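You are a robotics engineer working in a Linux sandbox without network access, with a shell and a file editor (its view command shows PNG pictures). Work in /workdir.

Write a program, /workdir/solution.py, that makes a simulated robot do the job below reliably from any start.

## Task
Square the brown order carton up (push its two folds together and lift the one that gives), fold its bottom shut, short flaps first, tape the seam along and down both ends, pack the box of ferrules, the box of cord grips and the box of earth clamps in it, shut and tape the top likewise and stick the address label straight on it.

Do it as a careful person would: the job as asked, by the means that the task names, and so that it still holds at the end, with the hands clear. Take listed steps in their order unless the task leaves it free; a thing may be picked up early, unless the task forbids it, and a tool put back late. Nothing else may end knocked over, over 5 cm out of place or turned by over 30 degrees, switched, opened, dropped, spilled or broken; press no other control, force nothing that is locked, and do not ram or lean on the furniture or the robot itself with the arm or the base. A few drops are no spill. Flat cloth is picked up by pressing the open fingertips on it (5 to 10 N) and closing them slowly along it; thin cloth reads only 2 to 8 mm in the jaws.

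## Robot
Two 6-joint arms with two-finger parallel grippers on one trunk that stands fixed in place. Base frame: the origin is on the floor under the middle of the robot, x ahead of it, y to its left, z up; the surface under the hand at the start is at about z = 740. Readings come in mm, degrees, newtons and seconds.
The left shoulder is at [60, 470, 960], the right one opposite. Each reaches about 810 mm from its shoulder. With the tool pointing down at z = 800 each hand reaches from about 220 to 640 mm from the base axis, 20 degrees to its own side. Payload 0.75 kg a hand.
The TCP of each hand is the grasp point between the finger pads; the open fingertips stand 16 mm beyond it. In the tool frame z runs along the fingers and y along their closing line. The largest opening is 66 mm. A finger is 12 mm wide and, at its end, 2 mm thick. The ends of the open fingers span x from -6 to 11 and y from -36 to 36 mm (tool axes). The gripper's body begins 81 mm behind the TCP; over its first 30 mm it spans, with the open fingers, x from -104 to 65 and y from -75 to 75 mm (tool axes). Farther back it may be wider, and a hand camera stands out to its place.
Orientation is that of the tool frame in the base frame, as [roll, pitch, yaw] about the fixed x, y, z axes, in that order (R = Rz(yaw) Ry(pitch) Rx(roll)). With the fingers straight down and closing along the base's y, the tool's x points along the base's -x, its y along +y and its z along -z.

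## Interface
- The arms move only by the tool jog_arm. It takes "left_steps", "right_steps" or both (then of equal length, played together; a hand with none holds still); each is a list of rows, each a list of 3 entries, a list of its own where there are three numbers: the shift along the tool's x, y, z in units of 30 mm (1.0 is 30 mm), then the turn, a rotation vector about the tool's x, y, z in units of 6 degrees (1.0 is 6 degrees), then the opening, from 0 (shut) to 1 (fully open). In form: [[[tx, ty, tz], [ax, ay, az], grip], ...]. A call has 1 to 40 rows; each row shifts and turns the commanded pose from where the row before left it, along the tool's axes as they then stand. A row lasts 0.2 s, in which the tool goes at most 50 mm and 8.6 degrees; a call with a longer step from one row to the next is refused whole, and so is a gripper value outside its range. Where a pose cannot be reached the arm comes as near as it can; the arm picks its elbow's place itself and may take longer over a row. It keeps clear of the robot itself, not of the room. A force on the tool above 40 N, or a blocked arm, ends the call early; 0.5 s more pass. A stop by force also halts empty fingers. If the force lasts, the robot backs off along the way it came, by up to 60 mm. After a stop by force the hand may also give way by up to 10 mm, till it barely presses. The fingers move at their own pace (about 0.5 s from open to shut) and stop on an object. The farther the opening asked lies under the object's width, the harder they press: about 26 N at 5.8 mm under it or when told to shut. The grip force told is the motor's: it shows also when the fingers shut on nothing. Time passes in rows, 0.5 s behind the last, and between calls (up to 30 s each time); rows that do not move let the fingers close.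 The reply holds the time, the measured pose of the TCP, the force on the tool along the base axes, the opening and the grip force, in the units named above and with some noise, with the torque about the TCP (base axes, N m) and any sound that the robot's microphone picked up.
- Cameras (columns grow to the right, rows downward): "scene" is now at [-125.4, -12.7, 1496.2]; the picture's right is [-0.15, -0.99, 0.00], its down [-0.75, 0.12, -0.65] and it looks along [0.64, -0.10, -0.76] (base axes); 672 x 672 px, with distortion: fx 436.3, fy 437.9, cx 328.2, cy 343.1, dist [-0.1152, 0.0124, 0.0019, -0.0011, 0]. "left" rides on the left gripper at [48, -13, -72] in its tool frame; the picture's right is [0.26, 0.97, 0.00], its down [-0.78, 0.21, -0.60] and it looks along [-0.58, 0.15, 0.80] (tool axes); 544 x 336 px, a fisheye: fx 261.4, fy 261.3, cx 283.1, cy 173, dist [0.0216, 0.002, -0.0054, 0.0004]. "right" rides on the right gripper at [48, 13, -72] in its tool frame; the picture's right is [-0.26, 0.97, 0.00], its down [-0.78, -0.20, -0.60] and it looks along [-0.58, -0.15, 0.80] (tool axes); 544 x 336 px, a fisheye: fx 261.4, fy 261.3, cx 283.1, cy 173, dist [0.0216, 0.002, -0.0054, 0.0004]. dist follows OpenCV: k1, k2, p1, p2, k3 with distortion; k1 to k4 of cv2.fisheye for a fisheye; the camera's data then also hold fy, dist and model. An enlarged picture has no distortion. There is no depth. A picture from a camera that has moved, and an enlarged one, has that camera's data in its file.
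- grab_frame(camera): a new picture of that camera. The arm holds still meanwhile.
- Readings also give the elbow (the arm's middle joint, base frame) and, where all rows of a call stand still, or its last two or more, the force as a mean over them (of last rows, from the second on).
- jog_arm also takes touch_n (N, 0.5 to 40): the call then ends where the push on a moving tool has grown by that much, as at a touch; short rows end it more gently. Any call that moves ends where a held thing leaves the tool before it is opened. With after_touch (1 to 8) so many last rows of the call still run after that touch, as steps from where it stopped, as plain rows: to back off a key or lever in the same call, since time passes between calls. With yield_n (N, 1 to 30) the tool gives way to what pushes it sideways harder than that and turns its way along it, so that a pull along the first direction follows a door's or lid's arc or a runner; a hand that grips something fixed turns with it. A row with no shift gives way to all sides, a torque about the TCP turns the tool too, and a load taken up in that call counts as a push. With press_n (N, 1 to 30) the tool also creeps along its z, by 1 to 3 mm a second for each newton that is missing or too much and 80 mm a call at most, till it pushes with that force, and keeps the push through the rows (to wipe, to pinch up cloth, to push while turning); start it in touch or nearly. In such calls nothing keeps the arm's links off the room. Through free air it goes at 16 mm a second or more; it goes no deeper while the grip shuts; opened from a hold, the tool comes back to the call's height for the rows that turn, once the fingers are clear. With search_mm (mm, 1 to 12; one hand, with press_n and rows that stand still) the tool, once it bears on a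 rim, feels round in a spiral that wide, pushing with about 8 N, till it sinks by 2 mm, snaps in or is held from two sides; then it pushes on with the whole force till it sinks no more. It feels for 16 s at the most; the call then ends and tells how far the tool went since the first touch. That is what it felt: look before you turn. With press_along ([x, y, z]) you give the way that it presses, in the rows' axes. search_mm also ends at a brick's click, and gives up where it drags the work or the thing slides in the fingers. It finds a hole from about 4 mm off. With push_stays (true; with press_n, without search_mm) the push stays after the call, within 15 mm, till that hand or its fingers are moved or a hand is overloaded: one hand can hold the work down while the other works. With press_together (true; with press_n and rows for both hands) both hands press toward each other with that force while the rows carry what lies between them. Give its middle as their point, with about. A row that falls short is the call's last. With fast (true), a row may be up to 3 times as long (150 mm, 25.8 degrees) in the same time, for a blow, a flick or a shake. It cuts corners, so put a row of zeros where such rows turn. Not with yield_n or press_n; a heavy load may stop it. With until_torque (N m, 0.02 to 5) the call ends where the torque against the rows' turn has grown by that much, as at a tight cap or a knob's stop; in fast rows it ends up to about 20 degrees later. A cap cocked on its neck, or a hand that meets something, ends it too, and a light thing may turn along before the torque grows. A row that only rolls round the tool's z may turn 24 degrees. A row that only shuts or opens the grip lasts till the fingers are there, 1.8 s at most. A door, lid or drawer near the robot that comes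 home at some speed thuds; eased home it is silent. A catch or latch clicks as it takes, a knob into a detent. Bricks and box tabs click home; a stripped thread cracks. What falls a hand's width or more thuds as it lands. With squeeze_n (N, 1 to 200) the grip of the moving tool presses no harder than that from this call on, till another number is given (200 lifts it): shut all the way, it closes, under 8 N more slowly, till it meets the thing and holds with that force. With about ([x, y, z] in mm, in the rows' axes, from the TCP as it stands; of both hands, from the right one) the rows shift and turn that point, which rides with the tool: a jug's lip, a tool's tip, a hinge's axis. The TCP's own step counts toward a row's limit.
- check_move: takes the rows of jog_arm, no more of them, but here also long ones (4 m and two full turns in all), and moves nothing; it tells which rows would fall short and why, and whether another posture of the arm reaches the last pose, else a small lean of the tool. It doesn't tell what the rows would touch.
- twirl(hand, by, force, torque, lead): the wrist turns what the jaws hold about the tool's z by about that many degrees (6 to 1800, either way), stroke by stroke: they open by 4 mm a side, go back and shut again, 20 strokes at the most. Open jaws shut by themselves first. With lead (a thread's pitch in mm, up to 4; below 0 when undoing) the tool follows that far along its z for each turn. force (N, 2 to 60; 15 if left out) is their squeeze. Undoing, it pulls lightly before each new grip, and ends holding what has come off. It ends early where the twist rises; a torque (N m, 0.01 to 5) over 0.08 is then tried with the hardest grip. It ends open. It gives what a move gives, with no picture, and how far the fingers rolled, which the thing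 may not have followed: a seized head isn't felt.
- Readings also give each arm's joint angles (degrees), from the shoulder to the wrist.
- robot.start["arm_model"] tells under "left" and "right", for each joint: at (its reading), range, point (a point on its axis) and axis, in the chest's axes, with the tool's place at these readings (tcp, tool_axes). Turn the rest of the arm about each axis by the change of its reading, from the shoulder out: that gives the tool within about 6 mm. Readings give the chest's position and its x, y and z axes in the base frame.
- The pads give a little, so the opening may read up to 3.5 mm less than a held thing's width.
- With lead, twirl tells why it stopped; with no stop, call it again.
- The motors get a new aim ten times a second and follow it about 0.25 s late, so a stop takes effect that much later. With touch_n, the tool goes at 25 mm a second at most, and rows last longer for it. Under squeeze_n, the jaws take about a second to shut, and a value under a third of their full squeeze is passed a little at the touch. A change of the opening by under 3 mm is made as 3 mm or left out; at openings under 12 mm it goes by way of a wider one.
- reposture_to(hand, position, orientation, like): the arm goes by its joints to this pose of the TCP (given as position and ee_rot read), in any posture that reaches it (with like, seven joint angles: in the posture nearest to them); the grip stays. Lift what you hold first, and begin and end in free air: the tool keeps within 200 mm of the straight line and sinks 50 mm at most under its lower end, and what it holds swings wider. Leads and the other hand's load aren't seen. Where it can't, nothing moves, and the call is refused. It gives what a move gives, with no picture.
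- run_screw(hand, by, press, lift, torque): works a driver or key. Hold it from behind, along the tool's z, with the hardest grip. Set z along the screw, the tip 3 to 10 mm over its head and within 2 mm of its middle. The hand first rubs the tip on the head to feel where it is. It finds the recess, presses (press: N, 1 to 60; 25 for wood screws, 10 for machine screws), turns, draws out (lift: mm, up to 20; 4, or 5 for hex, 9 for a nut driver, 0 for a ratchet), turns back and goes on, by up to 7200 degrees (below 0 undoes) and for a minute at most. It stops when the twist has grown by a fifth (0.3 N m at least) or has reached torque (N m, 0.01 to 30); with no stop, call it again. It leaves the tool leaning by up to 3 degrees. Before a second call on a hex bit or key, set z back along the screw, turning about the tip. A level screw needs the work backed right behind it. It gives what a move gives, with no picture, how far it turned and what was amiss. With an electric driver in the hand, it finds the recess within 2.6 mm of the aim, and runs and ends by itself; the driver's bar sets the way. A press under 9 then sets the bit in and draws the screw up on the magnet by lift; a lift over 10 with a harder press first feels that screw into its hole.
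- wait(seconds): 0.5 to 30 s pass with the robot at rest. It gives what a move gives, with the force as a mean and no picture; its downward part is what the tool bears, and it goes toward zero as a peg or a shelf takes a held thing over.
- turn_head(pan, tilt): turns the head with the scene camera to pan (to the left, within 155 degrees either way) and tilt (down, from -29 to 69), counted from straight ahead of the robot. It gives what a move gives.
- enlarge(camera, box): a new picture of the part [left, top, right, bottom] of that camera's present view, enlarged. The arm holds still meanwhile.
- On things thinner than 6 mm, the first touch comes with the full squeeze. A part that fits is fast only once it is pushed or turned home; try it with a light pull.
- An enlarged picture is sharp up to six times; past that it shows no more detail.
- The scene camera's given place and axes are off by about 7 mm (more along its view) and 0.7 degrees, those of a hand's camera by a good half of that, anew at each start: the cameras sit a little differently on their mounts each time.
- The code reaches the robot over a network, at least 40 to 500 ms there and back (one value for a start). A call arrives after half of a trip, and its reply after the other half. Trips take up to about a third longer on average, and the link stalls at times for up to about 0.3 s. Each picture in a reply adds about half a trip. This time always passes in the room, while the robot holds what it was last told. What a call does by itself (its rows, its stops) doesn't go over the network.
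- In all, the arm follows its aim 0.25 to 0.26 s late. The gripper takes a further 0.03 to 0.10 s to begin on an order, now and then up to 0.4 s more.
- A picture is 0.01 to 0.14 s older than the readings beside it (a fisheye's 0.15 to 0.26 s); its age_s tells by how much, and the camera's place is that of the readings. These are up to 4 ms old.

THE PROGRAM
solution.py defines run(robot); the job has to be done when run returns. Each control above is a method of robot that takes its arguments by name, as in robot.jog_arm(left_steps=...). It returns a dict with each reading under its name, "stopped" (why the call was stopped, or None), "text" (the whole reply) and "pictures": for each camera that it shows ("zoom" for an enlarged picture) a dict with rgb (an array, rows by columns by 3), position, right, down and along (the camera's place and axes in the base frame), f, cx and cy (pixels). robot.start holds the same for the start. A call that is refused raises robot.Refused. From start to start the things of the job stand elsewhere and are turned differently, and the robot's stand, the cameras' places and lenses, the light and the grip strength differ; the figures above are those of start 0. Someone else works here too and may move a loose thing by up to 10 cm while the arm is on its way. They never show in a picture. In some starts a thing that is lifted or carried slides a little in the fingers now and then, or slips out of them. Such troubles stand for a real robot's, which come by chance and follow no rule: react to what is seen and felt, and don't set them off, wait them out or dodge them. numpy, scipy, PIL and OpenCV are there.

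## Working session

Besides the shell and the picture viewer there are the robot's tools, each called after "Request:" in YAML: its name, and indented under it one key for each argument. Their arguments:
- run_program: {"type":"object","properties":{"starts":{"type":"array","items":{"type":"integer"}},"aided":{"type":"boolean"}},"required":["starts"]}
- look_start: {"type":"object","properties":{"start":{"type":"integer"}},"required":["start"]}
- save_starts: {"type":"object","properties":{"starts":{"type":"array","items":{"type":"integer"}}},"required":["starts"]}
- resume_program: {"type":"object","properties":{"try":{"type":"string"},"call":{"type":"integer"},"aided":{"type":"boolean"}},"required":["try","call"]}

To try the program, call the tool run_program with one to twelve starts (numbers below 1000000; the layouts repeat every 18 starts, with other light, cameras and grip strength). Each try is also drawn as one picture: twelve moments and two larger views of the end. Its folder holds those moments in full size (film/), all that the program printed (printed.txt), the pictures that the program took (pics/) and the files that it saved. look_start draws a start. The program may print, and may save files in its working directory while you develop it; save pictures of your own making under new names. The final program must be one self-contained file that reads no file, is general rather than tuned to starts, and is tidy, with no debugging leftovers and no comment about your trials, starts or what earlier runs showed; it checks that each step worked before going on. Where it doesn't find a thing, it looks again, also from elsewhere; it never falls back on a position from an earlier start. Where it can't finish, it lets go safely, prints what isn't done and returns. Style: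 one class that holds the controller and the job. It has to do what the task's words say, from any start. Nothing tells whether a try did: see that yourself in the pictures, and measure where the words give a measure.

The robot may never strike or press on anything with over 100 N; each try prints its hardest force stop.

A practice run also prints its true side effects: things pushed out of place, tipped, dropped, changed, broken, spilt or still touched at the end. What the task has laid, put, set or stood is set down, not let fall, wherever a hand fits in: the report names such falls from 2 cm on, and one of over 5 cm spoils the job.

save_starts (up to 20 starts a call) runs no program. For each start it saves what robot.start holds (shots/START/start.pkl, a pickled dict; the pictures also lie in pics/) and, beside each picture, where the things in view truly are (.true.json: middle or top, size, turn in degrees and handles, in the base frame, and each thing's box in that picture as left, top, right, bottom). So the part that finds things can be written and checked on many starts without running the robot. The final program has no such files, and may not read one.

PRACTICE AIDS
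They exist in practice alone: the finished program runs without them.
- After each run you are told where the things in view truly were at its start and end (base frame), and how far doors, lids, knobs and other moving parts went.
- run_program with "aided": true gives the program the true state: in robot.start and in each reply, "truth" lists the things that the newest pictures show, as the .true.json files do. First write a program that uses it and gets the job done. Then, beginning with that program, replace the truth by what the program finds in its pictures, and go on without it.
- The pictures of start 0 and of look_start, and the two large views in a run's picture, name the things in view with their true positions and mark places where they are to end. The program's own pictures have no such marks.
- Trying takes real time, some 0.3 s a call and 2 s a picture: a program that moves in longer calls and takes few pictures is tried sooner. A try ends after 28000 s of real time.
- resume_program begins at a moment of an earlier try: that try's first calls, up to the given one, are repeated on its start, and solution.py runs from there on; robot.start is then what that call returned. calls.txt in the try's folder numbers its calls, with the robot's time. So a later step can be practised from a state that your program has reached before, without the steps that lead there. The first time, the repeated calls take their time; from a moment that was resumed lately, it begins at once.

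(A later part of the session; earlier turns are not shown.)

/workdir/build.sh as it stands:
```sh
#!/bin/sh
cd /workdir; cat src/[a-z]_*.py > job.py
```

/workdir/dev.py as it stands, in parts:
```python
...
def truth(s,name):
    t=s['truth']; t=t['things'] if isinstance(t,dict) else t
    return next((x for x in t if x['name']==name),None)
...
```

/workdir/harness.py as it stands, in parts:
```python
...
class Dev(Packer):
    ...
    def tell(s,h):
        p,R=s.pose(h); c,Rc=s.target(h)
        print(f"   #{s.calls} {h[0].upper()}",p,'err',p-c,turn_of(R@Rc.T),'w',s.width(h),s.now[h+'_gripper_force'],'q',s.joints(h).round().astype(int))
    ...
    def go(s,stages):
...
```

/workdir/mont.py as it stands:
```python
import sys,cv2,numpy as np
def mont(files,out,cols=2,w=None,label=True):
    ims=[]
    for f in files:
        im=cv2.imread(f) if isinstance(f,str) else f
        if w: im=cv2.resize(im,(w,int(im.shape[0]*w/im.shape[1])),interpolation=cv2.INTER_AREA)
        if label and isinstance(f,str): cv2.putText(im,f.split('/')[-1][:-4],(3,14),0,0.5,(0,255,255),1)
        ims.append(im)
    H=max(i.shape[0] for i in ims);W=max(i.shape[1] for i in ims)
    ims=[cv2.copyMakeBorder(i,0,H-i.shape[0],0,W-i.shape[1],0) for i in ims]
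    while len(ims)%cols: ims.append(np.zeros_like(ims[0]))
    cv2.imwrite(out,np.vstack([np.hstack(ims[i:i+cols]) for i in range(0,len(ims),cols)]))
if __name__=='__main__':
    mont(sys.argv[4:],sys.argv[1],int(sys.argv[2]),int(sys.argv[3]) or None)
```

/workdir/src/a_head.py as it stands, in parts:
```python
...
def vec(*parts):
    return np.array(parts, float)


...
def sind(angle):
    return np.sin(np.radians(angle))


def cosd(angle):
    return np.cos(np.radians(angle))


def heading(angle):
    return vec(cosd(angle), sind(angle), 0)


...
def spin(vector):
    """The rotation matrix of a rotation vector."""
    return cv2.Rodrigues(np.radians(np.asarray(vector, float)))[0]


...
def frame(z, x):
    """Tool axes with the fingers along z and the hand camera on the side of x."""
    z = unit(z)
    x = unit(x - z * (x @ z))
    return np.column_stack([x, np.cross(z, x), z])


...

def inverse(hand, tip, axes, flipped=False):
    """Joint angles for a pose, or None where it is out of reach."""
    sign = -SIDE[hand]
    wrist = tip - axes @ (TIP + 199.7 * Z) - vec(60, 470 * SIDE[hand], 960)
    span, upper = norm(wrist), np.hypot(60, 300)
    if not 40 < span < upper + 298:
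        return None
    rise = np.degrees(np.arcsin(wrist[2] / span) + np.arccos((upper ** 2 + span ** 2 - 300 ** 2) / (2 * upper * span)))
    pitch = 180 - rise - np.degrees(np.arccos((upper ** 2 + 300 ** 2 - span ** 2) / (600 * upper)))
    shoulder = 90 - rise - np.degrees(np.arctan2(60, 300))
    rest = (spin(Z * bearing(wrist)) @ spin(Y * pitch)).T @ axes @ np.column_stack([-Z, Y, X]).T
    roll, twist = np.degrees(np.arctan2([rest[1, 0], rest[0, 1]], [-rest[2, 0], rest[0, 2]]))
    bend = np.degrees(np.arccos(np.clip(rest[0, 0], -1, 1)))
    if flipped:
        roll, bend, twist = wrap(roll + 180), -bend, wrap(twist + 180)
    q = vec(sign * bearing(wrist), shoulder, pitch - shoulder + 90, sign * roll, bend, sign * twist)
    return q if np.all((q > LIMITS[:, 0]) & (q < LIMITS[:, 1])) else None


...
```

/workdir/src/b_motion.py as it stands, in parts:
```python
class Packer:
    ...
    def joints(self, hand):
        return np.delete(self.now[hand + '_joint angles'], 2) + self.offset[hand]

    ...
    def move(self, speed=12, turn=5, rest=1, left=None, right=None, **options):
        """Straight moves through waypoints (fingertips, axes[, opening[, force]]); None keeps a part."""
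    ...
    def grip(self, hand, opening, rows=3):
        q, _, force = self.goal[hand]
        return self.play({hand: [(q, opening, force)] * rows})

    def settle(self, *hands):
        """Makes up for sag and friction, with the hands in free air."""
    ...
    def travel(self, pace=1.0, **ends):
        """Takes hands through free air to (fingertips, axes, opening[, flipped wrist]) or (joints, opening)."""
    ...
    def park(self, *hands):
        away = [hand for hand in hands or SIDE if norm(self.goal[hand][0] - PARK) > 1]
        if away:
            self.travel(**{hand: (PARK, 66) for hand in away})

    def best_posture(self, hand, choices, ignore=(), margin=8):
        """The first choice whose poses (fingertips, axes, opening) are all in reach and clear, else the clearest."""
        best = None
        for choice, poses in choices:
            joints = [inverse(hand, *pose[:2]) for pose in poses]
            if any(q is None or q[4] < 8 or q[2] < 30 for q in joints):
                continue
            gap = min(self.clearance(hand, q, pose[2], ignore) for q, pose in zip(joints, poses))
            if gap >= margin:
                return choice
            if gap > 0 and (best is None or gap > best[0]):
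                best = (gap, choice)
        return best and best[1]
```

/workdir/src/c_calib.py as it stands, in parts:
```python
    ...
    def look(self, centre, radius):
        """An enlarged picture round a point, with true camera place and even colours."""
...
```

Request:
run_program:
  starts: [3]
  aided: true

```text
start 3: the program ran to its end; ended at 148 s after 75 calls; force stops 0; side effects: oc label is still touched; picture: runs/079_start3/film.png
truly, at the start (base frame, mm): brown order carton middle [385.0, -100.0, 742.0], turned -75.0 degrees; box of ferrules middle [299.0, 115.0, 765.0], turned -87.0 degrees; brown order carton inside top [337.0, -113.0, 813.0], turned -75.0 degrees; box of cord grips middle [391.0, 115.0, 766.0], turned -94.0 degrees; box of earth clamps middle [483.0, 115.0, 764.0], turned -88.0 degrees; address label middle [470.0, 266.0, 815.0], turned -87.0 degrees; order tray middle [391.0, 115.0, 745.0], turned -90.0 degrees; brown order carton left bottom flap middle [293.0, -93.0, 748.0], turned to 0.0 degrees (shut 90.0, open 0.0); brown order carton front bottom flap middle [297.0, -124.0, 742.0], turned to 0.0 degrees (shut 90.0, open 0.0); brown order carton left wall middle [377.0, -71.0, 748.0], turned to 2.0 degrees (shut 90.0, open 0.0); label feeder middle [503.0, 268.0, 777.0], turned -87.0 degrees; brown order carton left top flap middle [462.0, -48.0, 748.0], turned to 0.0 degrees (shut 90.0, open 0.0); brown order carton back bottom flap middle [333.0, -259.0, 751.0], turned to 0.0 degrees (shut 90.0, open 0.0); brown order carton front top flap middle [473.0, -76.0, 742.0], turned to 0.0 degrees (shut 90.0, open 0.0); brown order carton back wall middle [421.0, -235.0, 751.0], turned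 to 178.0 degrees (shut 90.0, open 0.0); brown order carton back top flap middle [510.0, -211.0, 751.0], turned to 0.0 degrees (shut 90.0, open 0.0)
truly, at the end (base frame, mm): box of ferrules middle [299.0, 115.0, 765.0], turned -87.0 degrees; brown order carton inside top [337.0, -113.0, 813.0], turned -75.0 degrees; box of cord grips middle [391.0, 115.0, 766.0], turned -94.0 degrees; box of earth clamps middle [483.0, 115.0, 764.0], turned -88.0 degrees; address label middle [460.0, 264.0, 830.0], turned -89.0 degrees; label feeder middle [503.0, 268.0, 777.0], turned -87.0 degrees; order tray middle [391.0, 115.0, 745.0], turned -90.0 degrees; orange work t-shirt middle [573.0, 519.0, 780.0], its own corners (two of the hem, then the upper outer ends) [[451.0, 522.0, 742.0], [582.0, 531.0, 742.0], [475.0, 406.0, 749.0], [488.0, 583.0, 741.0]], the middle of its top edge [688.0, 493.0, 745.0], 14% lying open; brown order carton left top flap middle [462.0, -48.0, 748.0], turned to 0.0 degrees (shut 90.0, open 0.0); brown order carton left wall middle [377.0, -71.0, 748.0], turned to 2.0 degrees (shut 90.0, open 0.0); green tape gun middle [511.0, -467.0, 769.0], turned 3.0 degrees; brown order carton back bottom flap middle [333.0, -259.0, 751.0], turned to 0.0 degrees (shut 90.0, open 0.0); brown order carton front top flap middle [473.0, -76.0, 742.0], turned to 0.0 degrees (shut 90.0, open 0.0); brown order carton left bottom flap middle [293.0, -93.0, 748.0], turned to 0.0 degrees (shut 90.0, open 0.0); brown order carton back wall middle [421.0, -235.0, 751.0], turned to 178.0 degrees (shut 90.0, open 0.0); carton leaflet middle [725.0, -32.0, 873.0], turned -86.0 degrees
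truly, parts that move: brown order carton left bottom flap turns from 90 (shut) to 0 (open) degrees: 0 at the start, 0 to 0 on the way, 0 at the end; brown order carton front bottom flap turns from 90 (shut) to 0 (open) degrees: 0 at the start, 0 to 0 on the way, 0 at the end; brown order carton left wall turns from 90 (shut) to 0 (open) degrees: 2 at the start, 2 to 2 on the way, 2 at the end; brown order carton left top flap turns from 90 (shut) to 0 (open) degrees: 0 at the start, 0 to 0 on the way, 0 at the end; brown order carton back bottom flap turns from 90 (shut) to 0 (open) degrees: 0 at the start, 0 to 0 on the way, 0 at the end; brown order carton front top flap turns from 90 (shut) to 0 (open) degrees: 0 at the start, 0 to 0 on the way, 0 at the end; brown order carton back wall turns from 90 (shut) to 0 (open) degrees: 178 at the start, 178 to 178 on the way, 178 at the end; brown order carton back top flap turns from 90 (shut) to 0 (open) degrees: 0 at the start, 0 to 0 on the way, 0 at the end
   #10 tube [ 401.1 -159.8] yaw 15.1 ang 2 [0 0 0 0] q0.34 | err [-2.   7.8] 0.1 z742 tilt 0 th 2.0 
   cal True [-7.   8.4  8.  -0.7 -0.1 -0.4] [ 1.7 -0.3  1.1 -4.3 -2.   0.8] [-0.3 -0.2 -0.1  0.9  1.5  2.5]
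   #61 tube [ 400.  -166.4] yaw 14.6 ang 2 [0 0 0 0] q0.37 | err [-3.1  1.1] -0.4 z742 tilt 0 th 2.0 
   gun [ 508.5 -467.9] 3 tray [389.1 115.9] 0 label [469.5 266.7] 3 near/far 218.0 620.0 True
== survey done: call 62 t=129
      {'name': 'address label', 'centre': [470.0, 266.0, 815.0], 'size': [64.0, 100.0, 0.0], 'yaw': -87.0, 'tilt': 0, 'foot_top_z': [814.0, 816.0]}
   #67 L [392.3 307.9 823.2] err [-2.3  0.9 -1.8] [0.2 0.2 0.1] w 24.0 0.0 q [ 19  19 156 166  56 -89]
      {'name': 'address label', 'centre': [470.0, 266.0, 815.0], 'size': [64.0, 100.0, 0.0], 'yaw': -87.0, 'tilt': 0, 'foot_top_z': [814.0, 816.0]}
   #70 L [433.6 285.1 815.6] err [0.9 2.1 0.6] [-0.5  0.1  0.4] w 24.0 0.1 q [ 21  23 146 168  52 -87]
      {'name': 'address label', 'centre': [471.0, 266.0, 821.0], 'size': [64.0, 100.0, 0.0], 'yaw': -87.0, 'tilt': 0, 'foot_top_z': [815.0, 828.0]}
   #72 L [435.4 285.  818.4] err [2.7 2.  3.4] [-0.7 -0.5  0.4] w 1.5 22.5 q [ 21  23 146 168  52 -87]
      {'name': 'address label', 'centre': [460.0, 264.0, 830.0], 'size': [64.0, 100.0, 0.0], 'yaw': -89.0, 'tilt': 12, 'foot_top_z': [815.0, 844.0]}
   #75 L [426.7 284.  833.4] err [4.  1.4 3.4] [-0.9 -0.6  0.6] w 0.0 22.4 q [ 22  19 148 169  51 -87]
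FAILED label Traceback (most recent call last):
  File "solution.py", line 17, in <lambda>
    d=Dev(robot); d.go([('survey',d.survey),('label',lambda:label(d))])
                                                            ~~~~~^^^
  File "solution.py", line 14, in label
    d.move(6,left=(P+50*Z-50*e,R)); see()
    ~~~~~~^^^^^^^^^^^^^^^^^^^^^^^^
  File "/workdir/job.py", line 360, in move
    raise RuntimeError(f'the {hand} hand cannot reach {np.round(end[0])}')
RuntimeError: the left hand cannot reach [383. 281. 865.]

   #75 L [426.7 284.  833.4] err [4.  1.4 3.4] [-0.9 -0.6  0.6] w 0.0 22.4 q [ 22  19 148 169  51 -87]
   #75 R [ 293.  -465.8 1060.1] err [-8.1  4.2  4.7] [ 1.   0.7 -2.5] w 66.0 0.2 q [  0 -23 110   1  94   3]
```

```bash
cd /workdir; python3 mont.py v/m.png 3 560 $(ls runs/079_start3/pics/*.png | tail -6)
```

```text
(no output)
```

View /workdir/v/m.png

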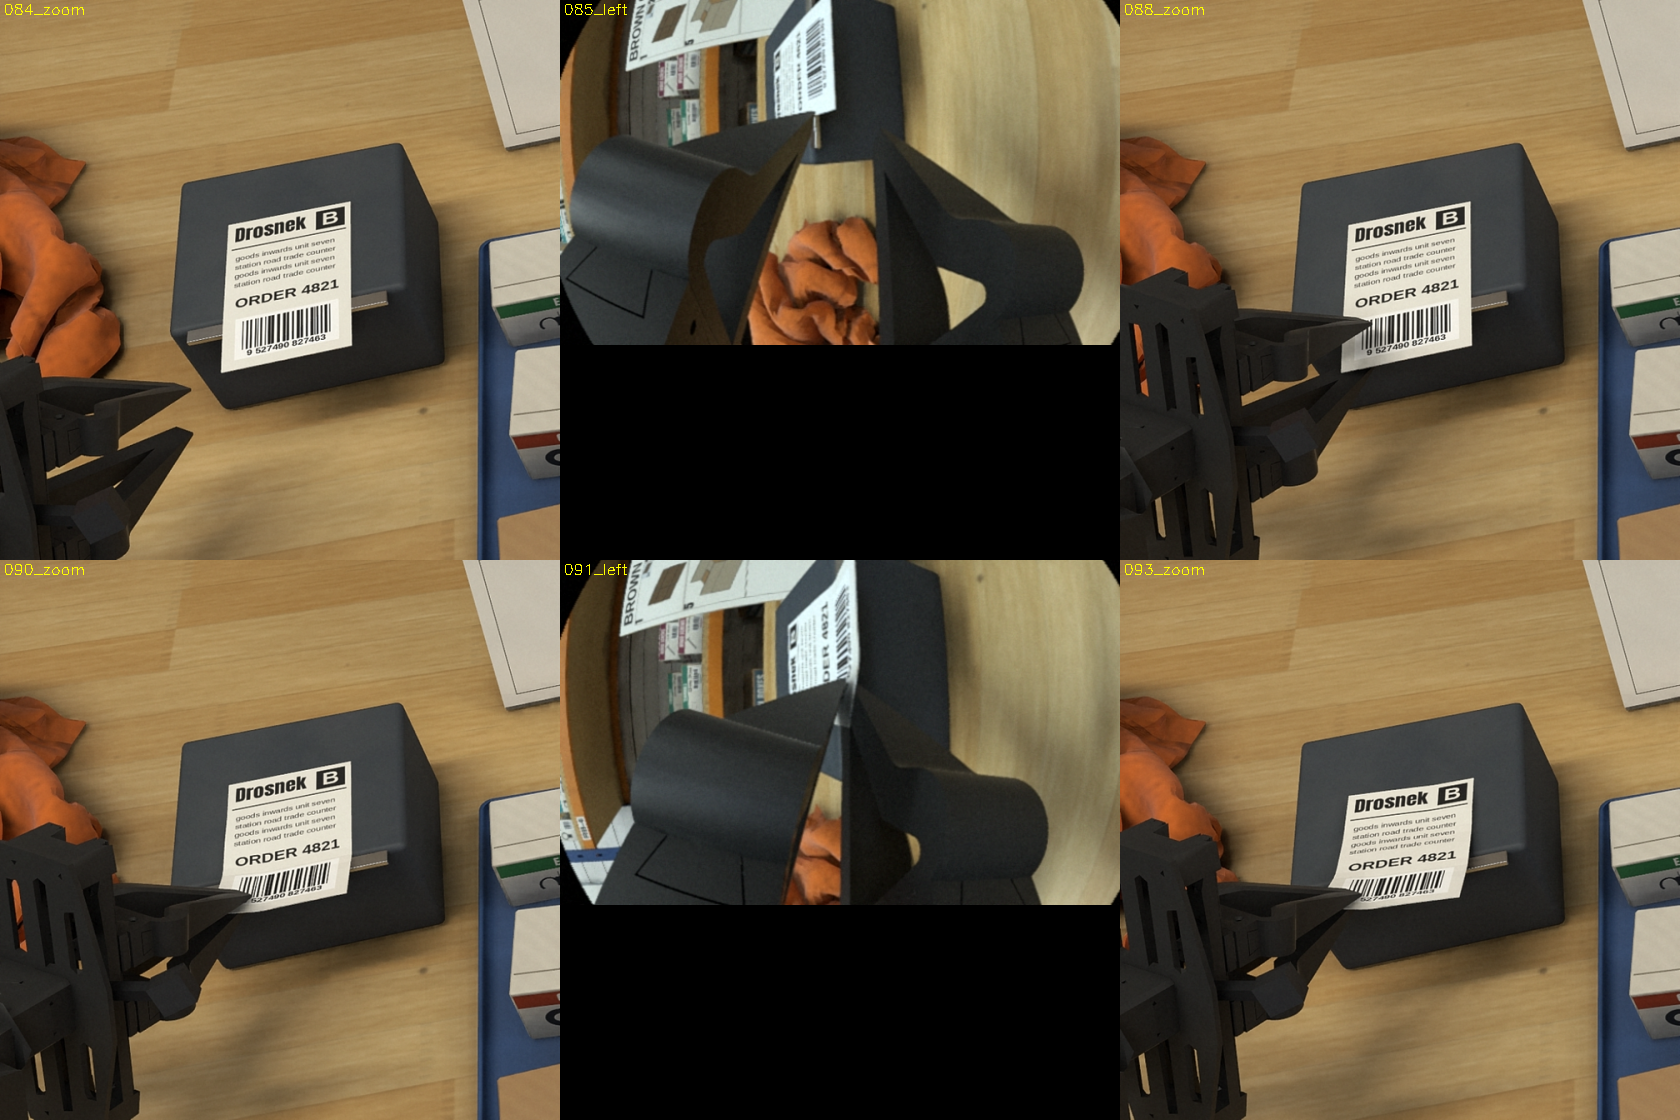

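```bash
cd /workdir; python3 - <<'E'
s=open('src/a_head.py').read()
s=s.replace('''def inverse(hand, tip, axes, flipped=False):
    """Joint angles for a pose, or None where it is out of reach."""''','''def inverse(hand, tip, axes, flipped=None):
    """Joint angles for a pose, or None where it is out of reach.  The wrist is flipped if that turns it less."""''')
s=s.replace('''    if flipped:
        roll''','''    if abs(roll) > 115 if flipped is None else flipped:
        roll''')
open('src/a_head.py','w').write(s)
s=open('src/b_motion.py').read()
s=s.replace("if any(q is None or q[4] < 8 or q[2] < 30 for q in joints):","if any(q is None or q[4] * np.sign(joints[0][4]) < 10 or q[2] < 25 for q in joints):")
open('src/b_motion.py','w').write(s)
E
./build.sh; cat > solution.py <<'E'
import sys; sys.path.insert(0,'/workdir')
from harness import *
def label(d):
    L=d.label['centre']; e=heading(d.label['yaw']); f=np.cross(Z,e)
    def see(at=None,r=130):
        d.look(L if at is None else at,r); x=d.truth.get('address label'); print('     ',x and [x[k] for k in('centre','size','yaw','tilt','foot_top_z')]); d.tell('left')
    g=spin(-35*Z)@e; t=25
    R=frame(g*cosd(t)-Z*sind(t),-np.cross(Z,g))
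    P=L-36*e+16*f
    d.travel(left=(P-45*g+10*Z,R,24)); d.settle('left')
    d.move(8,left=(P,R)); d.grip('left',0,5)
    d.move(8,left=[(P+15*Z-10*e,R),(P+60*Z-60*e,R)]); see()
    d.move(12,left=(P+130*Z-70*e,R)); see(P+130*Z-20*e)
    Q=vec(350,-80,752); R2=frame(g*cosd(42)-Z*sind(42),-np.cross(Z,g))
    d.travel(left=(Q+130*Z,R,0)); d.settle('left'); see(Q+110*Z+40*X)
    d.move(10,left=(Q+70*Z-20*e,R2)); see(Q+40*Z+40*X)
    d.move(6,left=(Q+30*Z-5*e,R2)); see(Q+40*X)
    d.move(4,left=(Q+8*Z,R2)); see(Q+40*X)
    RR=frame(-Z,-X); S=Q+60*e-16*f
    d.travel(right=(S+70*Z+20*e,RR,0)); d.move(6,right=[(S+10*Z,RR),(S,RR,0,-6*Z)]); see(Q+40*X)
    d.grip('left',14,3); see(Q+40*X)
    d.move(6,left=[(Q+12*Z-45*g,R2),(Q+80*Z-60*g,R2)]); see(Q+40*X)
    d.move(6,right=[(S-60*e,RR,0,-6*Z),(S-60*e+60*Z,RR)]); d.park(); see(Q+40*X)
def run(robot):
    d=Dev(robot); d.go([('survey',d.survey),('label',lambda:label(d))])
E
grep -n "" runs/079_start3/calls.txt | sed -n 60,66p | cut -c1-150
```

```text
60:60 125.2 s jog_arm
61:61 127.0 s enlarge
62:62 128.8 s wait
63:63 134.8 s jog_arm
64:64 136.0 s jog_arm
65:65 137.2 s jog_arm
66:66 138.4 s jog_arm
```

Request:
resume_program:
  try: "079_start3"
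  call: 62
  aided: true

```text
start 3: the program ran to its end; ended at 169 s after 15 calls; force stops 0; side effects: oc label is still touched; picture: runs/080_start3/film.png
truly, at the start (base frame, mm): brown order carton middle [385.0, -100.0, 742.0], turned -75.0 degrees; box of ferrules middle [299.0, 115.0, 765.0], turned -87.0 degrees; brown order carton inside top [337.0, -113.0, 813.0], turned -75.0 degrees; box of cord grips middle [391.0, 115.0, 766.0], turned -94.0 degrees; box of earth clamps middle [483.0, 115.0, 764.0], turned -88.0 degrees; address label middle [470.0, 266.0, 815.0], turned -87.0 degrees; order tray middle [391.0, 115.0, 745.0], turned -90.0 degrees; brown order carton left bottom flap middle [293.0, -93.0, 748.0], turned to 0.0 degrees (shut 90.0, open 0.0); brown order carton front bottom flap middle [297.0, -124.0, 742.0], turned to 0.0 degrees (shut 90.0, open 0.0); brown order carton left wall middle [377.0, -71.0, 748.0], turned to 2.0 degrees (shut 90.0, open 0.0); label feeder middle [503.0, 268.0, 777.0], turned -87.0 degrees; brown order carton left top flap middle [462.0, -48.0, 748.0], turned to 0.0 degrees (shut 90.0, open 0.0); brown order carton back bottom flap middle [333.0, -259.0, 751.0], turned to 0.0 degrees (shut 90.0, open 0.0); brown order carton front top flap middle [473.0, -76.0, 742.0], turned to 0.0 degrees (shut 90.0, open 0.0); brown order carton back wall middle [421.0, -235.0, 751.0], turned to 178.0 degrees (shut 90.0, open 0.0); brown order carton back top flap middle [510.0, -211.0, 751.0], turned to 0.0 degrees (shut 90.0, open 0.0)
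truly, at the end (base frame, mm): brown order carton middle [385.0, -100.0, 742.0], turned -75.0 degrees; box of ferrules middle [299.0, 115.0, 765.0], turned -87.0 degrees; brown order carton inside top [337.0, -113.0, 813.0], turned -75.0 degrees; box of cord grips middle [391.0, 115.0, 766.0], turned -94.0 degrees; box of earth clamps middle [483.0, 115.0, 764.0], turned -88.0 degrees; address label middle [385.0, -96.0, 861.0], turned -91.0 degrees; brown order carton left wall middle [377.0, -71.0, 748.0], turned to 2.0 degrees (shut 90.0, open 0.0); brown order carton left bottom flap middle [293.0, -93.0, 748.0], turned to 0.0 degrees (shut 90.0, open 0.0); brown order carton front bottom flap middle [297.0, -124.0, 742.0], turned to 0.0 degrees (shut 90.0, open 0.0); brown order carton left top flap middle [462.0, -48.0, 748.0], turned to 0.0 degrees (shut 90.0, open 0.0); brown order carton front top flap middle [473.0, -76.0, 742.0], turned to 0.0 degrees (shut 90.0, open 0.0); brown order carton back wall middle [421.0, -235.0, 751.0], turned to 178.0 degrees (shut 90.0, open 0.0); brown order carton back bottom flap middle [333.0, -259.0, 751.0], turned to 0.0 degrees (shut 90.0, open 0.0); order tray middle [391.0, 115.0, 745.0], turned -90.0 degrees; brown order carton back top flap middle [510.0, -211.0, 751.0], turned to 0.0 degrees (shut 90.0, open 0.0); carton leaflet middle [725.0, -32.0, 873.0], turned -86.0 degrees
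truly, parts that move: brown order carton left bottom flap turns from 90 (shut) to 0 (open) degrees: 0 at the start, 0 to 0 on the way, 0 at the end; brown order carton front bottom flap turns from 90 (shut) to 0 (open) degrees: 0 at the start, 0 to 0 on the way, 0 at the end; brown order carton left wall turns from 90 (shut) to 0 (open) degrees: 2 at the start, 2 to 2 on the way, 2 at the end; brown order carton left top flap turns from 90 (shut) to 0 (open) degrees: 0 at the start, 0 to 0 on the way, 0 at the end; brown order carton back bottom flap turns from 90 (shut) to 0 (open) degrees: 0 at the start, 0 to 0 on the way, 0 at the end; brown order carton front top flap turns from 90 (shut) to 0 (open) degrees: 0 at the start, 0 to 0 on the way, 0 at the end; brown order carton back wall turns from 90 (shut) to 0 (open) degrees: 178 at the start, 178 to 178 on the way, 178 at the end; brown order carton back top flap turns from 90 (shut) to 0 (open) degrees: 0 at the start, 0 to 0 on the way, 0 at the end
resumed 128.8_300_469_302.pkl 128.8_300_469_302 stage 1
      [[403.0, 263.0, 860.0], [64.0, 100.0, 0.0], -90.0, 31, [832.0, 888.0]]
   #69 L [372.5 278.2 879.1] err [-0.3  0.1  4.1] [-0.4 -0.8 -0.1] w 0.3 21.2 q [ 30   4 159  -3 -49  91]
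      [[391.0, 262.0, 929.0], [64.0, 100.0, 0.0], -90.0, 31, [900.0, 957.0]]
   #71 L [359.5 277.1 947.4] err [-3.3 -0.6  2.4] [-0.5 -0.6 -0.3] w 0.3 20.7 q [ 32 -18 157  -1 -25  91]
      [[385.0, -96.0, 861.0], [64.0, 100.0, 0.0], -91.0, 33, [831.0, 890.0]]
   #77 L [351.7 -81.7 883. ] err [ 1.7 -1.7  1. ] [-0.3 -0.1  0.3] w 0.3 20.6 q [  74   37   91  -99   38 -148]
FAILED label Traceback (most recent call last):
  File "solution.py", line 25, in <lambda>
    d=Dev(robot); d.go([('survey',d.survey),('label',lambda:label(d))])
                                                            ~~~~~^^^
  File "solution.py", line 16, in label
    d.move(10,left=(Q+70*Z-20*e,R2)); see(Q+40*Z+40*X)
    ~~~~~~^^^^^^^^^^^^^^^^^^^^^^^^^^
  File "/workdir/job.py", line 360, in move
    raise RuntimeError(f'the {hand} hand cannot reach {np.round(end[0])}')
RuntimeError: the left hand cannot reach [330. -81. 822.]

   #77 L [351.7 -81.7 883. ] err [ 1.7 -1.7  1. ] [-0.3 -0.1  0.3] w 0.3 20.6 q [  74   37   91  -99   38 -148]
   #77 R [ 292.4 -465.8 1060. ] err [-8.6  4.2  4.6] [ 1.   0.7 -2.5] w 66.0 0.1 q [  0 -23 110   1  94   3]
```

```bash
cd /workdir; python3 mont.py v/m.png 4 440 $(ls runs/080_start3/pics/*.png | tail -10); sed -n 1,40p runs/079_start3/calls.txt | awk '{printf "%s %s %s; ",$1,$2,$4}'
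```

```text
1 0.9 reposture_to; 2 1.9 reposture_to; 3 5.8 jog_arm; 4 7.3 turn_head; 5 7.5 grab_frame; 6 8.0 enlarge; 7 8.5 enlarge; 8 8.9 enlarge; 9 9.4 enlarge; 10 10.8 enlarge; 11 18.9 jog_arm; 12 20.0 jog_arm; 13 20.3 grab_frame; 14 25.6 jog_arm; 15 26.6 jog_arm; 16 26.9 grab_frame; 17 30.3 jog_arm; 18 31.3 jog_arm; 19 31.6 grab_frame; 20 34.6 jog_arm; 21 35.6 jog_arm; 22 36.0 grab_frame; 23 43.0 jog_arm; 24 44.2 jog_arm; 25 44.5 grab_frame; 26 48.7 jog_arm; 27 49.8 jog_arm; 28 50.1 grab_frame; 29 56.3 jog_arm; 30 57.3 jog_arm; 31 57.6 grab_frame; 32 60.6 jog_arm; 33 61.6 jog_arm; 34 61.9 grab_frame; 35 68.1 jog_arm; 36 75.4 jog_arm; 37 76.5 jog_arm; 38 76.8 grab_frame; 39 81.7 jog_arm; 40 82.8 jog_arm; 
```

View /workdir/v/m.png

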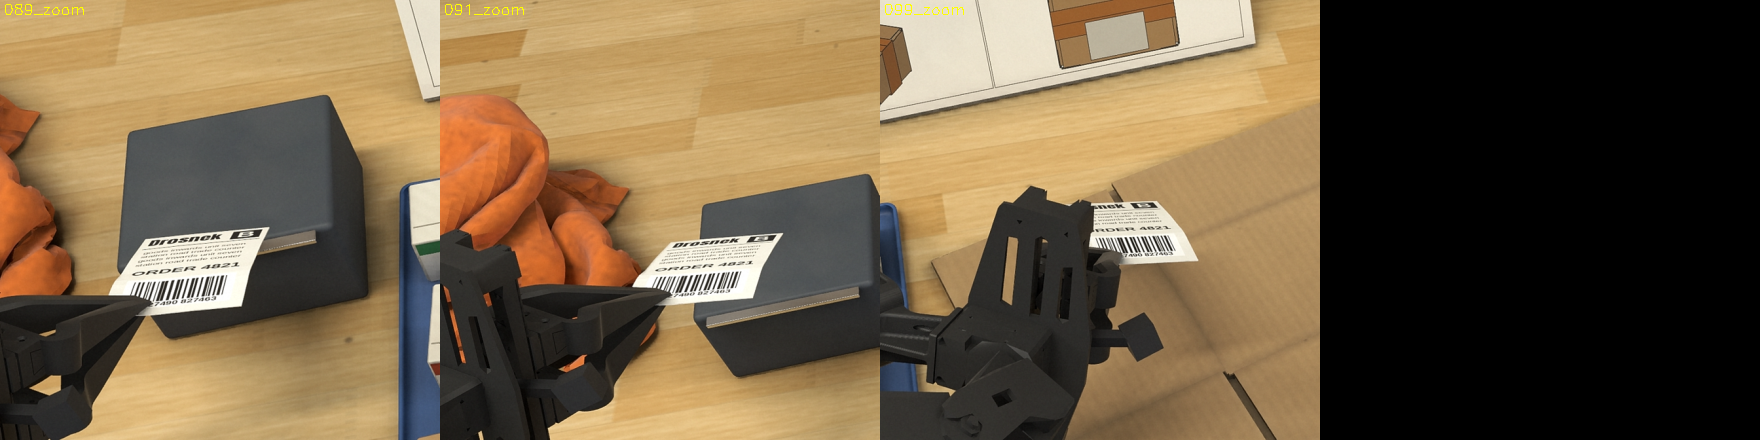

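```bash
cd /workdir && ls && wc -l src/*.py harness.py && cat src/a_head.py
```

```text
__pycache__
build.sh
ck
dev.py
harness.py
job.py
mont.py
pics
runs
shots
solution.py
src
start0
states
t1.py
tapelib.py
v
  242 src/a_head.py
  234 src/b_motion.py
  145 src/c_calib.py
   79 src/d_vision.py
  145 src/e_survey.py
   67 harness.py
  912 total
"""Squares up, tapes, packs, shuts and labels an order carton with two soft arms.

Lengths are in mm, angles in degrees, forces in N, all in the base frame.  A hand's pose is the
place of its fingertips and the axes of its tool.
"""
import functools
import itertools
import re

import cv2
import numpy as np
from scipy.optimize import least_squares
from scipy.spatial.transform import Rotation

X, Y, Z = np.eye(3)
SIDE = {'left': 1, 'right': -1}
TABLE = 740.0
TIP = np.array([2.0, 0.0, 16.0])
LIMITS = np.array([[-172, 172], [-100, 68], [6, 174], [-172, 172], [-102, 122], [-172, 172]], float)
STIFFNESS = np.array([75, 270, 110, 58, 70, 8.0])
FRICTION = np.array([0.08, 0.65, 0.3, 0.05, 0.15, 0.2])
JOINT_STEP = np.array([4.5, 4.5, 5.5, 7, 7, 7])
PARK = np.array([0, -22, 110, 0, 92, 0.0])
SURVEY_POSTURES = ((67, 23, 100, -68, 33, -59), (75, 27, 91, -59, 78, -117), (52, 48, 54, -46, 109, -114),
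                   (69, 53, 48, -53, 106, -76), (40, 36, 60, 10, 95, 103), (43, 45, 60, 60, 75, 27),
                   (10, 12, 114, 65, 57, 88), (-5, 20, 102, 58, 85, 70))
WOOD = np.array([205, 165, 105.0])
BOXES = {'ferrules': (100, 50, 42), 'cord grips': (85, 55, 45), 'earth clamps': (110, 48, 40)}


def vec(*parts):
    return np.array(parts, float)


def norm(v):
    return float(np.linalg.norm(v))


def unit(v):
    return v / norm(v)


def sind(angle):
    return np.sin(np.radians(angle))


def cosd(angle):
    return np.cos(np.radians(angle))


def heading(angle):
    return vec(cosd(angle), sind(angle), 0)


def bearing(v):
    return float(np.degrees(np.arctan2(v[1], v[0])))


def wrap(angle, period=360):
    return (angle + period / 2) % period - period / 2


def level(point, z):
    return vec(point[0], point[1], z)


def spin(vector):
    """The rotation matrix of a rotation vector."""
    return cv2.Rodrigues(np.radians(np.asarray(vector, float)))[0]


def turn_of(matrix):
    return np.degrees(Rotation.from_matrix(matrix).as_rotvec())


def frame(z, x):
    """Tool axes with the fingers along z and the hand camera on the side of x."""
    z = unit(z)
    x = unit(x - z * (x @ z))
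    return np.column_stack([x, np.cross(z, x), z])


def lattice(*axes):
    return np.stack(np.meshgrid(*axes, indexing='ij'), -1).reshape(-1, len(axes)).astype(float)


def arm_chain(hand, q):
    """Fingertips, tool axes, and a point and the direction of each joint's axis."""
    sign = -SIDE[hand]
    shoulder = vec(60, 470 * SIDE[hand], 960)
    waist = spin(Z * sign * q[0])
    elbow = shoulder + waist @ spin(Y * q[1]) @ vec(60, 0, 300)
    forearm = waist @ spin(Y * (q[1] + q[2] - 90))
    wrist = elbow + 300 * forearm[:, 0]
    bent = forearm @ spin(X * sign * q[3]) @ spin(Y * q[4])
    axes = bent @ spin(X * sign * q[5]) @ np.column_stack([-Z, Y, X])
    points = np.array([shoulder, shoulder, elbow, wrist, wrist, wrist])
    directions = np.array([sign * Z, waist[:, 1], waist[:, 1], sign * forearm[:, 0], bent[:, 1], sign * bent[:, 0]])
    return wrist + axes @ (TIP + 199.7 * Z), axes, points, directions


def forward(hand, q):
    return arm_chain(hand, q)[:2]


def inverse(hand, tip, axes, flipped=None):
    """Joint angles for a pose, or None where it is out of reach.  The wrist is flipped if that turns it less."""
    sign = -SIDE[hand]
    wrist = tip - axes @ (TIP + 199.7 * Z) - vec(60, 470 * SIDE[hand], 960)
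    span, upper = norm(wrist), np.hypot(60, 300)
    if not 40 < span < upper + 298:
        return None
    rise = np.degrees(np.arcsin(wrist[2] / span) + np.arccos((upper ** 2 + span ** 2 - 300 ** 2) / (2 * upper * span)))
    pitch = 180 - rise - np.degrees(np.arccos((upper ** 2 + 300 ** 2 - span ** 2) / (600 * upper)))
    shoulder = 90 - rise - np.degrees(np.arctan2(60, 300))
    rest = (spin(Z * bearing(wrist)) @ spin(Y * pitch)).T @ axes @ np.column_stack([-Z, Y, X]).T
    roll, twist = np.degrees(np.arctan2([rest[1, 0], rest[0, 1]], [-rest[2, 0], rest[0, 2]]))
    bend = np.degrees(np.arccos(np.clip(rest[0, 0], -1, 1)))
    if abs(roll) > 115 if flipped is None else flipped:
        roll, bend, twist = wrap(roll + 180), -bend, wrap(twist + 180)
    q = vec(sign * bearing(wrist), shoulder, pitch - shoulder + 90, sign * roll, bend, sign * twist)
    return q if np.all((q > LIMITS[:, 0]) & (q < LIMITS[:, 1])) else None


@functools.lru_cache(None)
def hand_hull(hand, opening):
    """Points on the outside of a hand, from its fingertips in the tool's axes."""
    parts = [lattice((-18, 22), np.linspace(-75, 75, 7), (-72, -98)), lattice((-40, 12), (-28, 28), (-110, -130)),
             lattice((43, 59), -13 * SIDE[hand] + vec(-9, 9), (-72, -90))]
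    parts += [lattice((x,), (-22, 0, 22), (z,)) for x, z in ((-102, -93), (-113, -116), (-72, -136), (-62, -113))]
    parts += [np.array([33 * heading(a) + z * Z for a in range(0, 360, 45)]) for z in (-140, -175, -215)]
    for back, side in itertools.product((0, 15, 33, 50, 66), (-1, 1)):
        across = side * (opening / 2 + vec(0.09 * back, 2 + 0.38 * back))
        parts.append(lattice((-3.5 - 0.28 * back, 7.5 + 0.34 * back), across, (16 - back,)))
    return np.vstack(parts) - TIP


def project(camera, points):
    local = (points - camera['position']) @ camera['axes']
    x, y = local[..., 0] / local[..., 2], local[..., 1] / local[..., 2]
    if camera.get('model') == 'fisheye':
        angle = np.arctan2(np.hypot(local[..., 0], local[..., 1]), local[..., 2])
        gain = angle * np.polyval([*camera['dist'][::-1], 1], angle ** 2) / (np.hypot(x, y) + 1e-12)
        x, y = x * gain, y * gain
    elif camera.get('model') == 'radial':
        k1, k2, p1, p2, k3 = camera['dist']
        r2 = x * x + y * y
        gain = np.polyval([k3, k2, k1, 1], r2)
        x, y = x * gain + 2 * p1 * x * y + p2 * (r2 + 2 * x * x), y * gain + p1 * (r2 + 2 * y * y) + 2 * p2 * x * y
    return np.stack([camera['f'] * x + camera['cx'], camera.get('fy', camera['f']) * y + camera['cy']], -1)


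def fisheye_rays(camera, pixels):
    """Directions through pixels of a hand camera, in that camera's axes."""
    lens = np.array([[camera['f'], 0, camera['cx']], [0, camera['fy'], camera['cy']], [0, 0, 1]])
    flat = cv2.fisheye.undistortPoints(pixels.reshape(-1, 1, 2).astype(float), lens, np.array(camera['dist'], float))
    return np.c_[flat.reshape(-1, 2), np.ones(len(pixels))]


def on_height(origin, rays, z):
    return origin + rays * ((z - origin[2]) / rays[:, 2])[:, None]


def sample(image, pixels):
    """Interpolated values of an image at pixels; zero outside it."""
    flat = pixels.reshape(-1, 2).astype(np.float32)
    padded = np.vstack([flat, np.zeros((-len(flat) % 256, 2), np.float32)]).reshape(-1, 256, 2)
    values = cv2.remap(image, padded, None, cv2.INTER_LINEAR)
    return values.reshape(-1, *image.shape[2:])[:len(flat)].reshape(*pixels.shape[:-1], *image.shape[2:])


def climb(score, start, steps, rounds=3):
    """A local maximum of score, by steps along each parameter that are halved round by round."""
    best = np.array(start, float)
    top = score(best)
    for size in 0.5 ** np.arange(rounds):
        for _ in range(12):
            before = top
            for i, sign in itertools.product(np.flatnonzero(steps), (1, -1)):
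                trial = best.copy()
                trial[i] += sign * size * steps[i]
                value = score(trial)
                if value > top:
                    best, top = trial, value
            if top == before:
                break
    return best, top


def carton_axes(carton):
    """Columns: along the long walls, across them, and toward the end whose flaps are worked on."""
    ahead = heading(carton['yaw'])
    left = np.cross(Z, ahead)
    return np.column_stack({'tube': (-left, Z, -ahead), 'side': (Z, left, -ahead)}.get(carton['lie'], (ahead, left, Z)))


def carton_faces(carton):
    """The walls and flaps as (corner, side, side).  Flaps are counted near, left, far, right."""
    slant = 70 * heading(carton['angle'])
    corners = [-100 * X - slant, -100 * X + slant, 100 * X + slant, 100 * X - slant]
    other = 90 if carton['lie'] in ('side', 'upright') else 0
    faces = []
    for i, corner in enumerate(corners):
        side = corners[(i + 1) % 4] - corner
        out, hinge = unit(np.cross(Z, side)), 57.5 if i % 2 else 53.5
        faces.append((corner + 3.5 * out - hinge * Z, side, 2 * hinge * Z))
        for end, fold in ((Z, carton['flaps'][i]), (-Z, other)):
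            face = cosd(fold) * out + sind(fold) * end
            faces.append((corner + hinge * end + 3.5 * face + 2 * unit(side), side - 4 * unit(side),
                          70 * (cosd(fold) * end - sind(fold) * out)))
    height = {'tube': 3.5 + slant[1], 'legs': 125.5, 'side': 103.5, 'upright': 61}[carton['lie']]
    faces = np.array(faces) @ carton_axes(carton).T
    faces[:, 0] += level(carton['centre'], TABLE + height)
    return faces


def block_faces(top, yaw, size):
    length, width, height = (spin(Z * yaw) * size).T
    corner = top - (length + width) / 2
    return np.array([(corner, length, width), (corner, length, -height), (corner, width, -height),
                     (corner + width, length, -height), (corner + length, width, -height)])


def outline(faces, eye, spacing=9):
    """Points and directions on those edges of the faces that can be seen from eye."""
    corner, first, second = faces[:, 0], faces[:, 1], faces[:, 2]
    starts = np.vstack([corner, corner, corner + first, corner + second])
    spans = np.vstack([first, second, second, first])
    lengths = np.linalg.norm(spans, axis=1)
    counts = np.round(lengths / spacing + 0.013).astype(int)
    edge = np.repeat(np.arange(len(counts)), counts)
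    part = (np.arange(len(edge)) - np.repeat(np.cumsum(counts) - counts, counts) + 0.5) / counts[edge]
    points = starts[edge] + part[:, None] * spans[edge]
    dual = np.linalg.inv(np.stack([first, second, np.cross(first, second)], -1))
    origin = np.einsum('fij,fj->fi', dual, eye - corner)[:, None]
    rays = (points - eye) @ dual.transpose(0, 2, 1)
    depth = -origin[..., 2] / (rays[..., 2] + 1e-15)
    hits = origin[..., :2] + depth[..., None] * rays[..., :2]
    seen = ~((abs(hits - 0.5) < 0.515).all(-1) & (depth > 0) & (depth < 0.995)).any(0)
    return points[seen], (spans / np.maximum(lengths, 1e-9)[:, None])[edge][seen]
```

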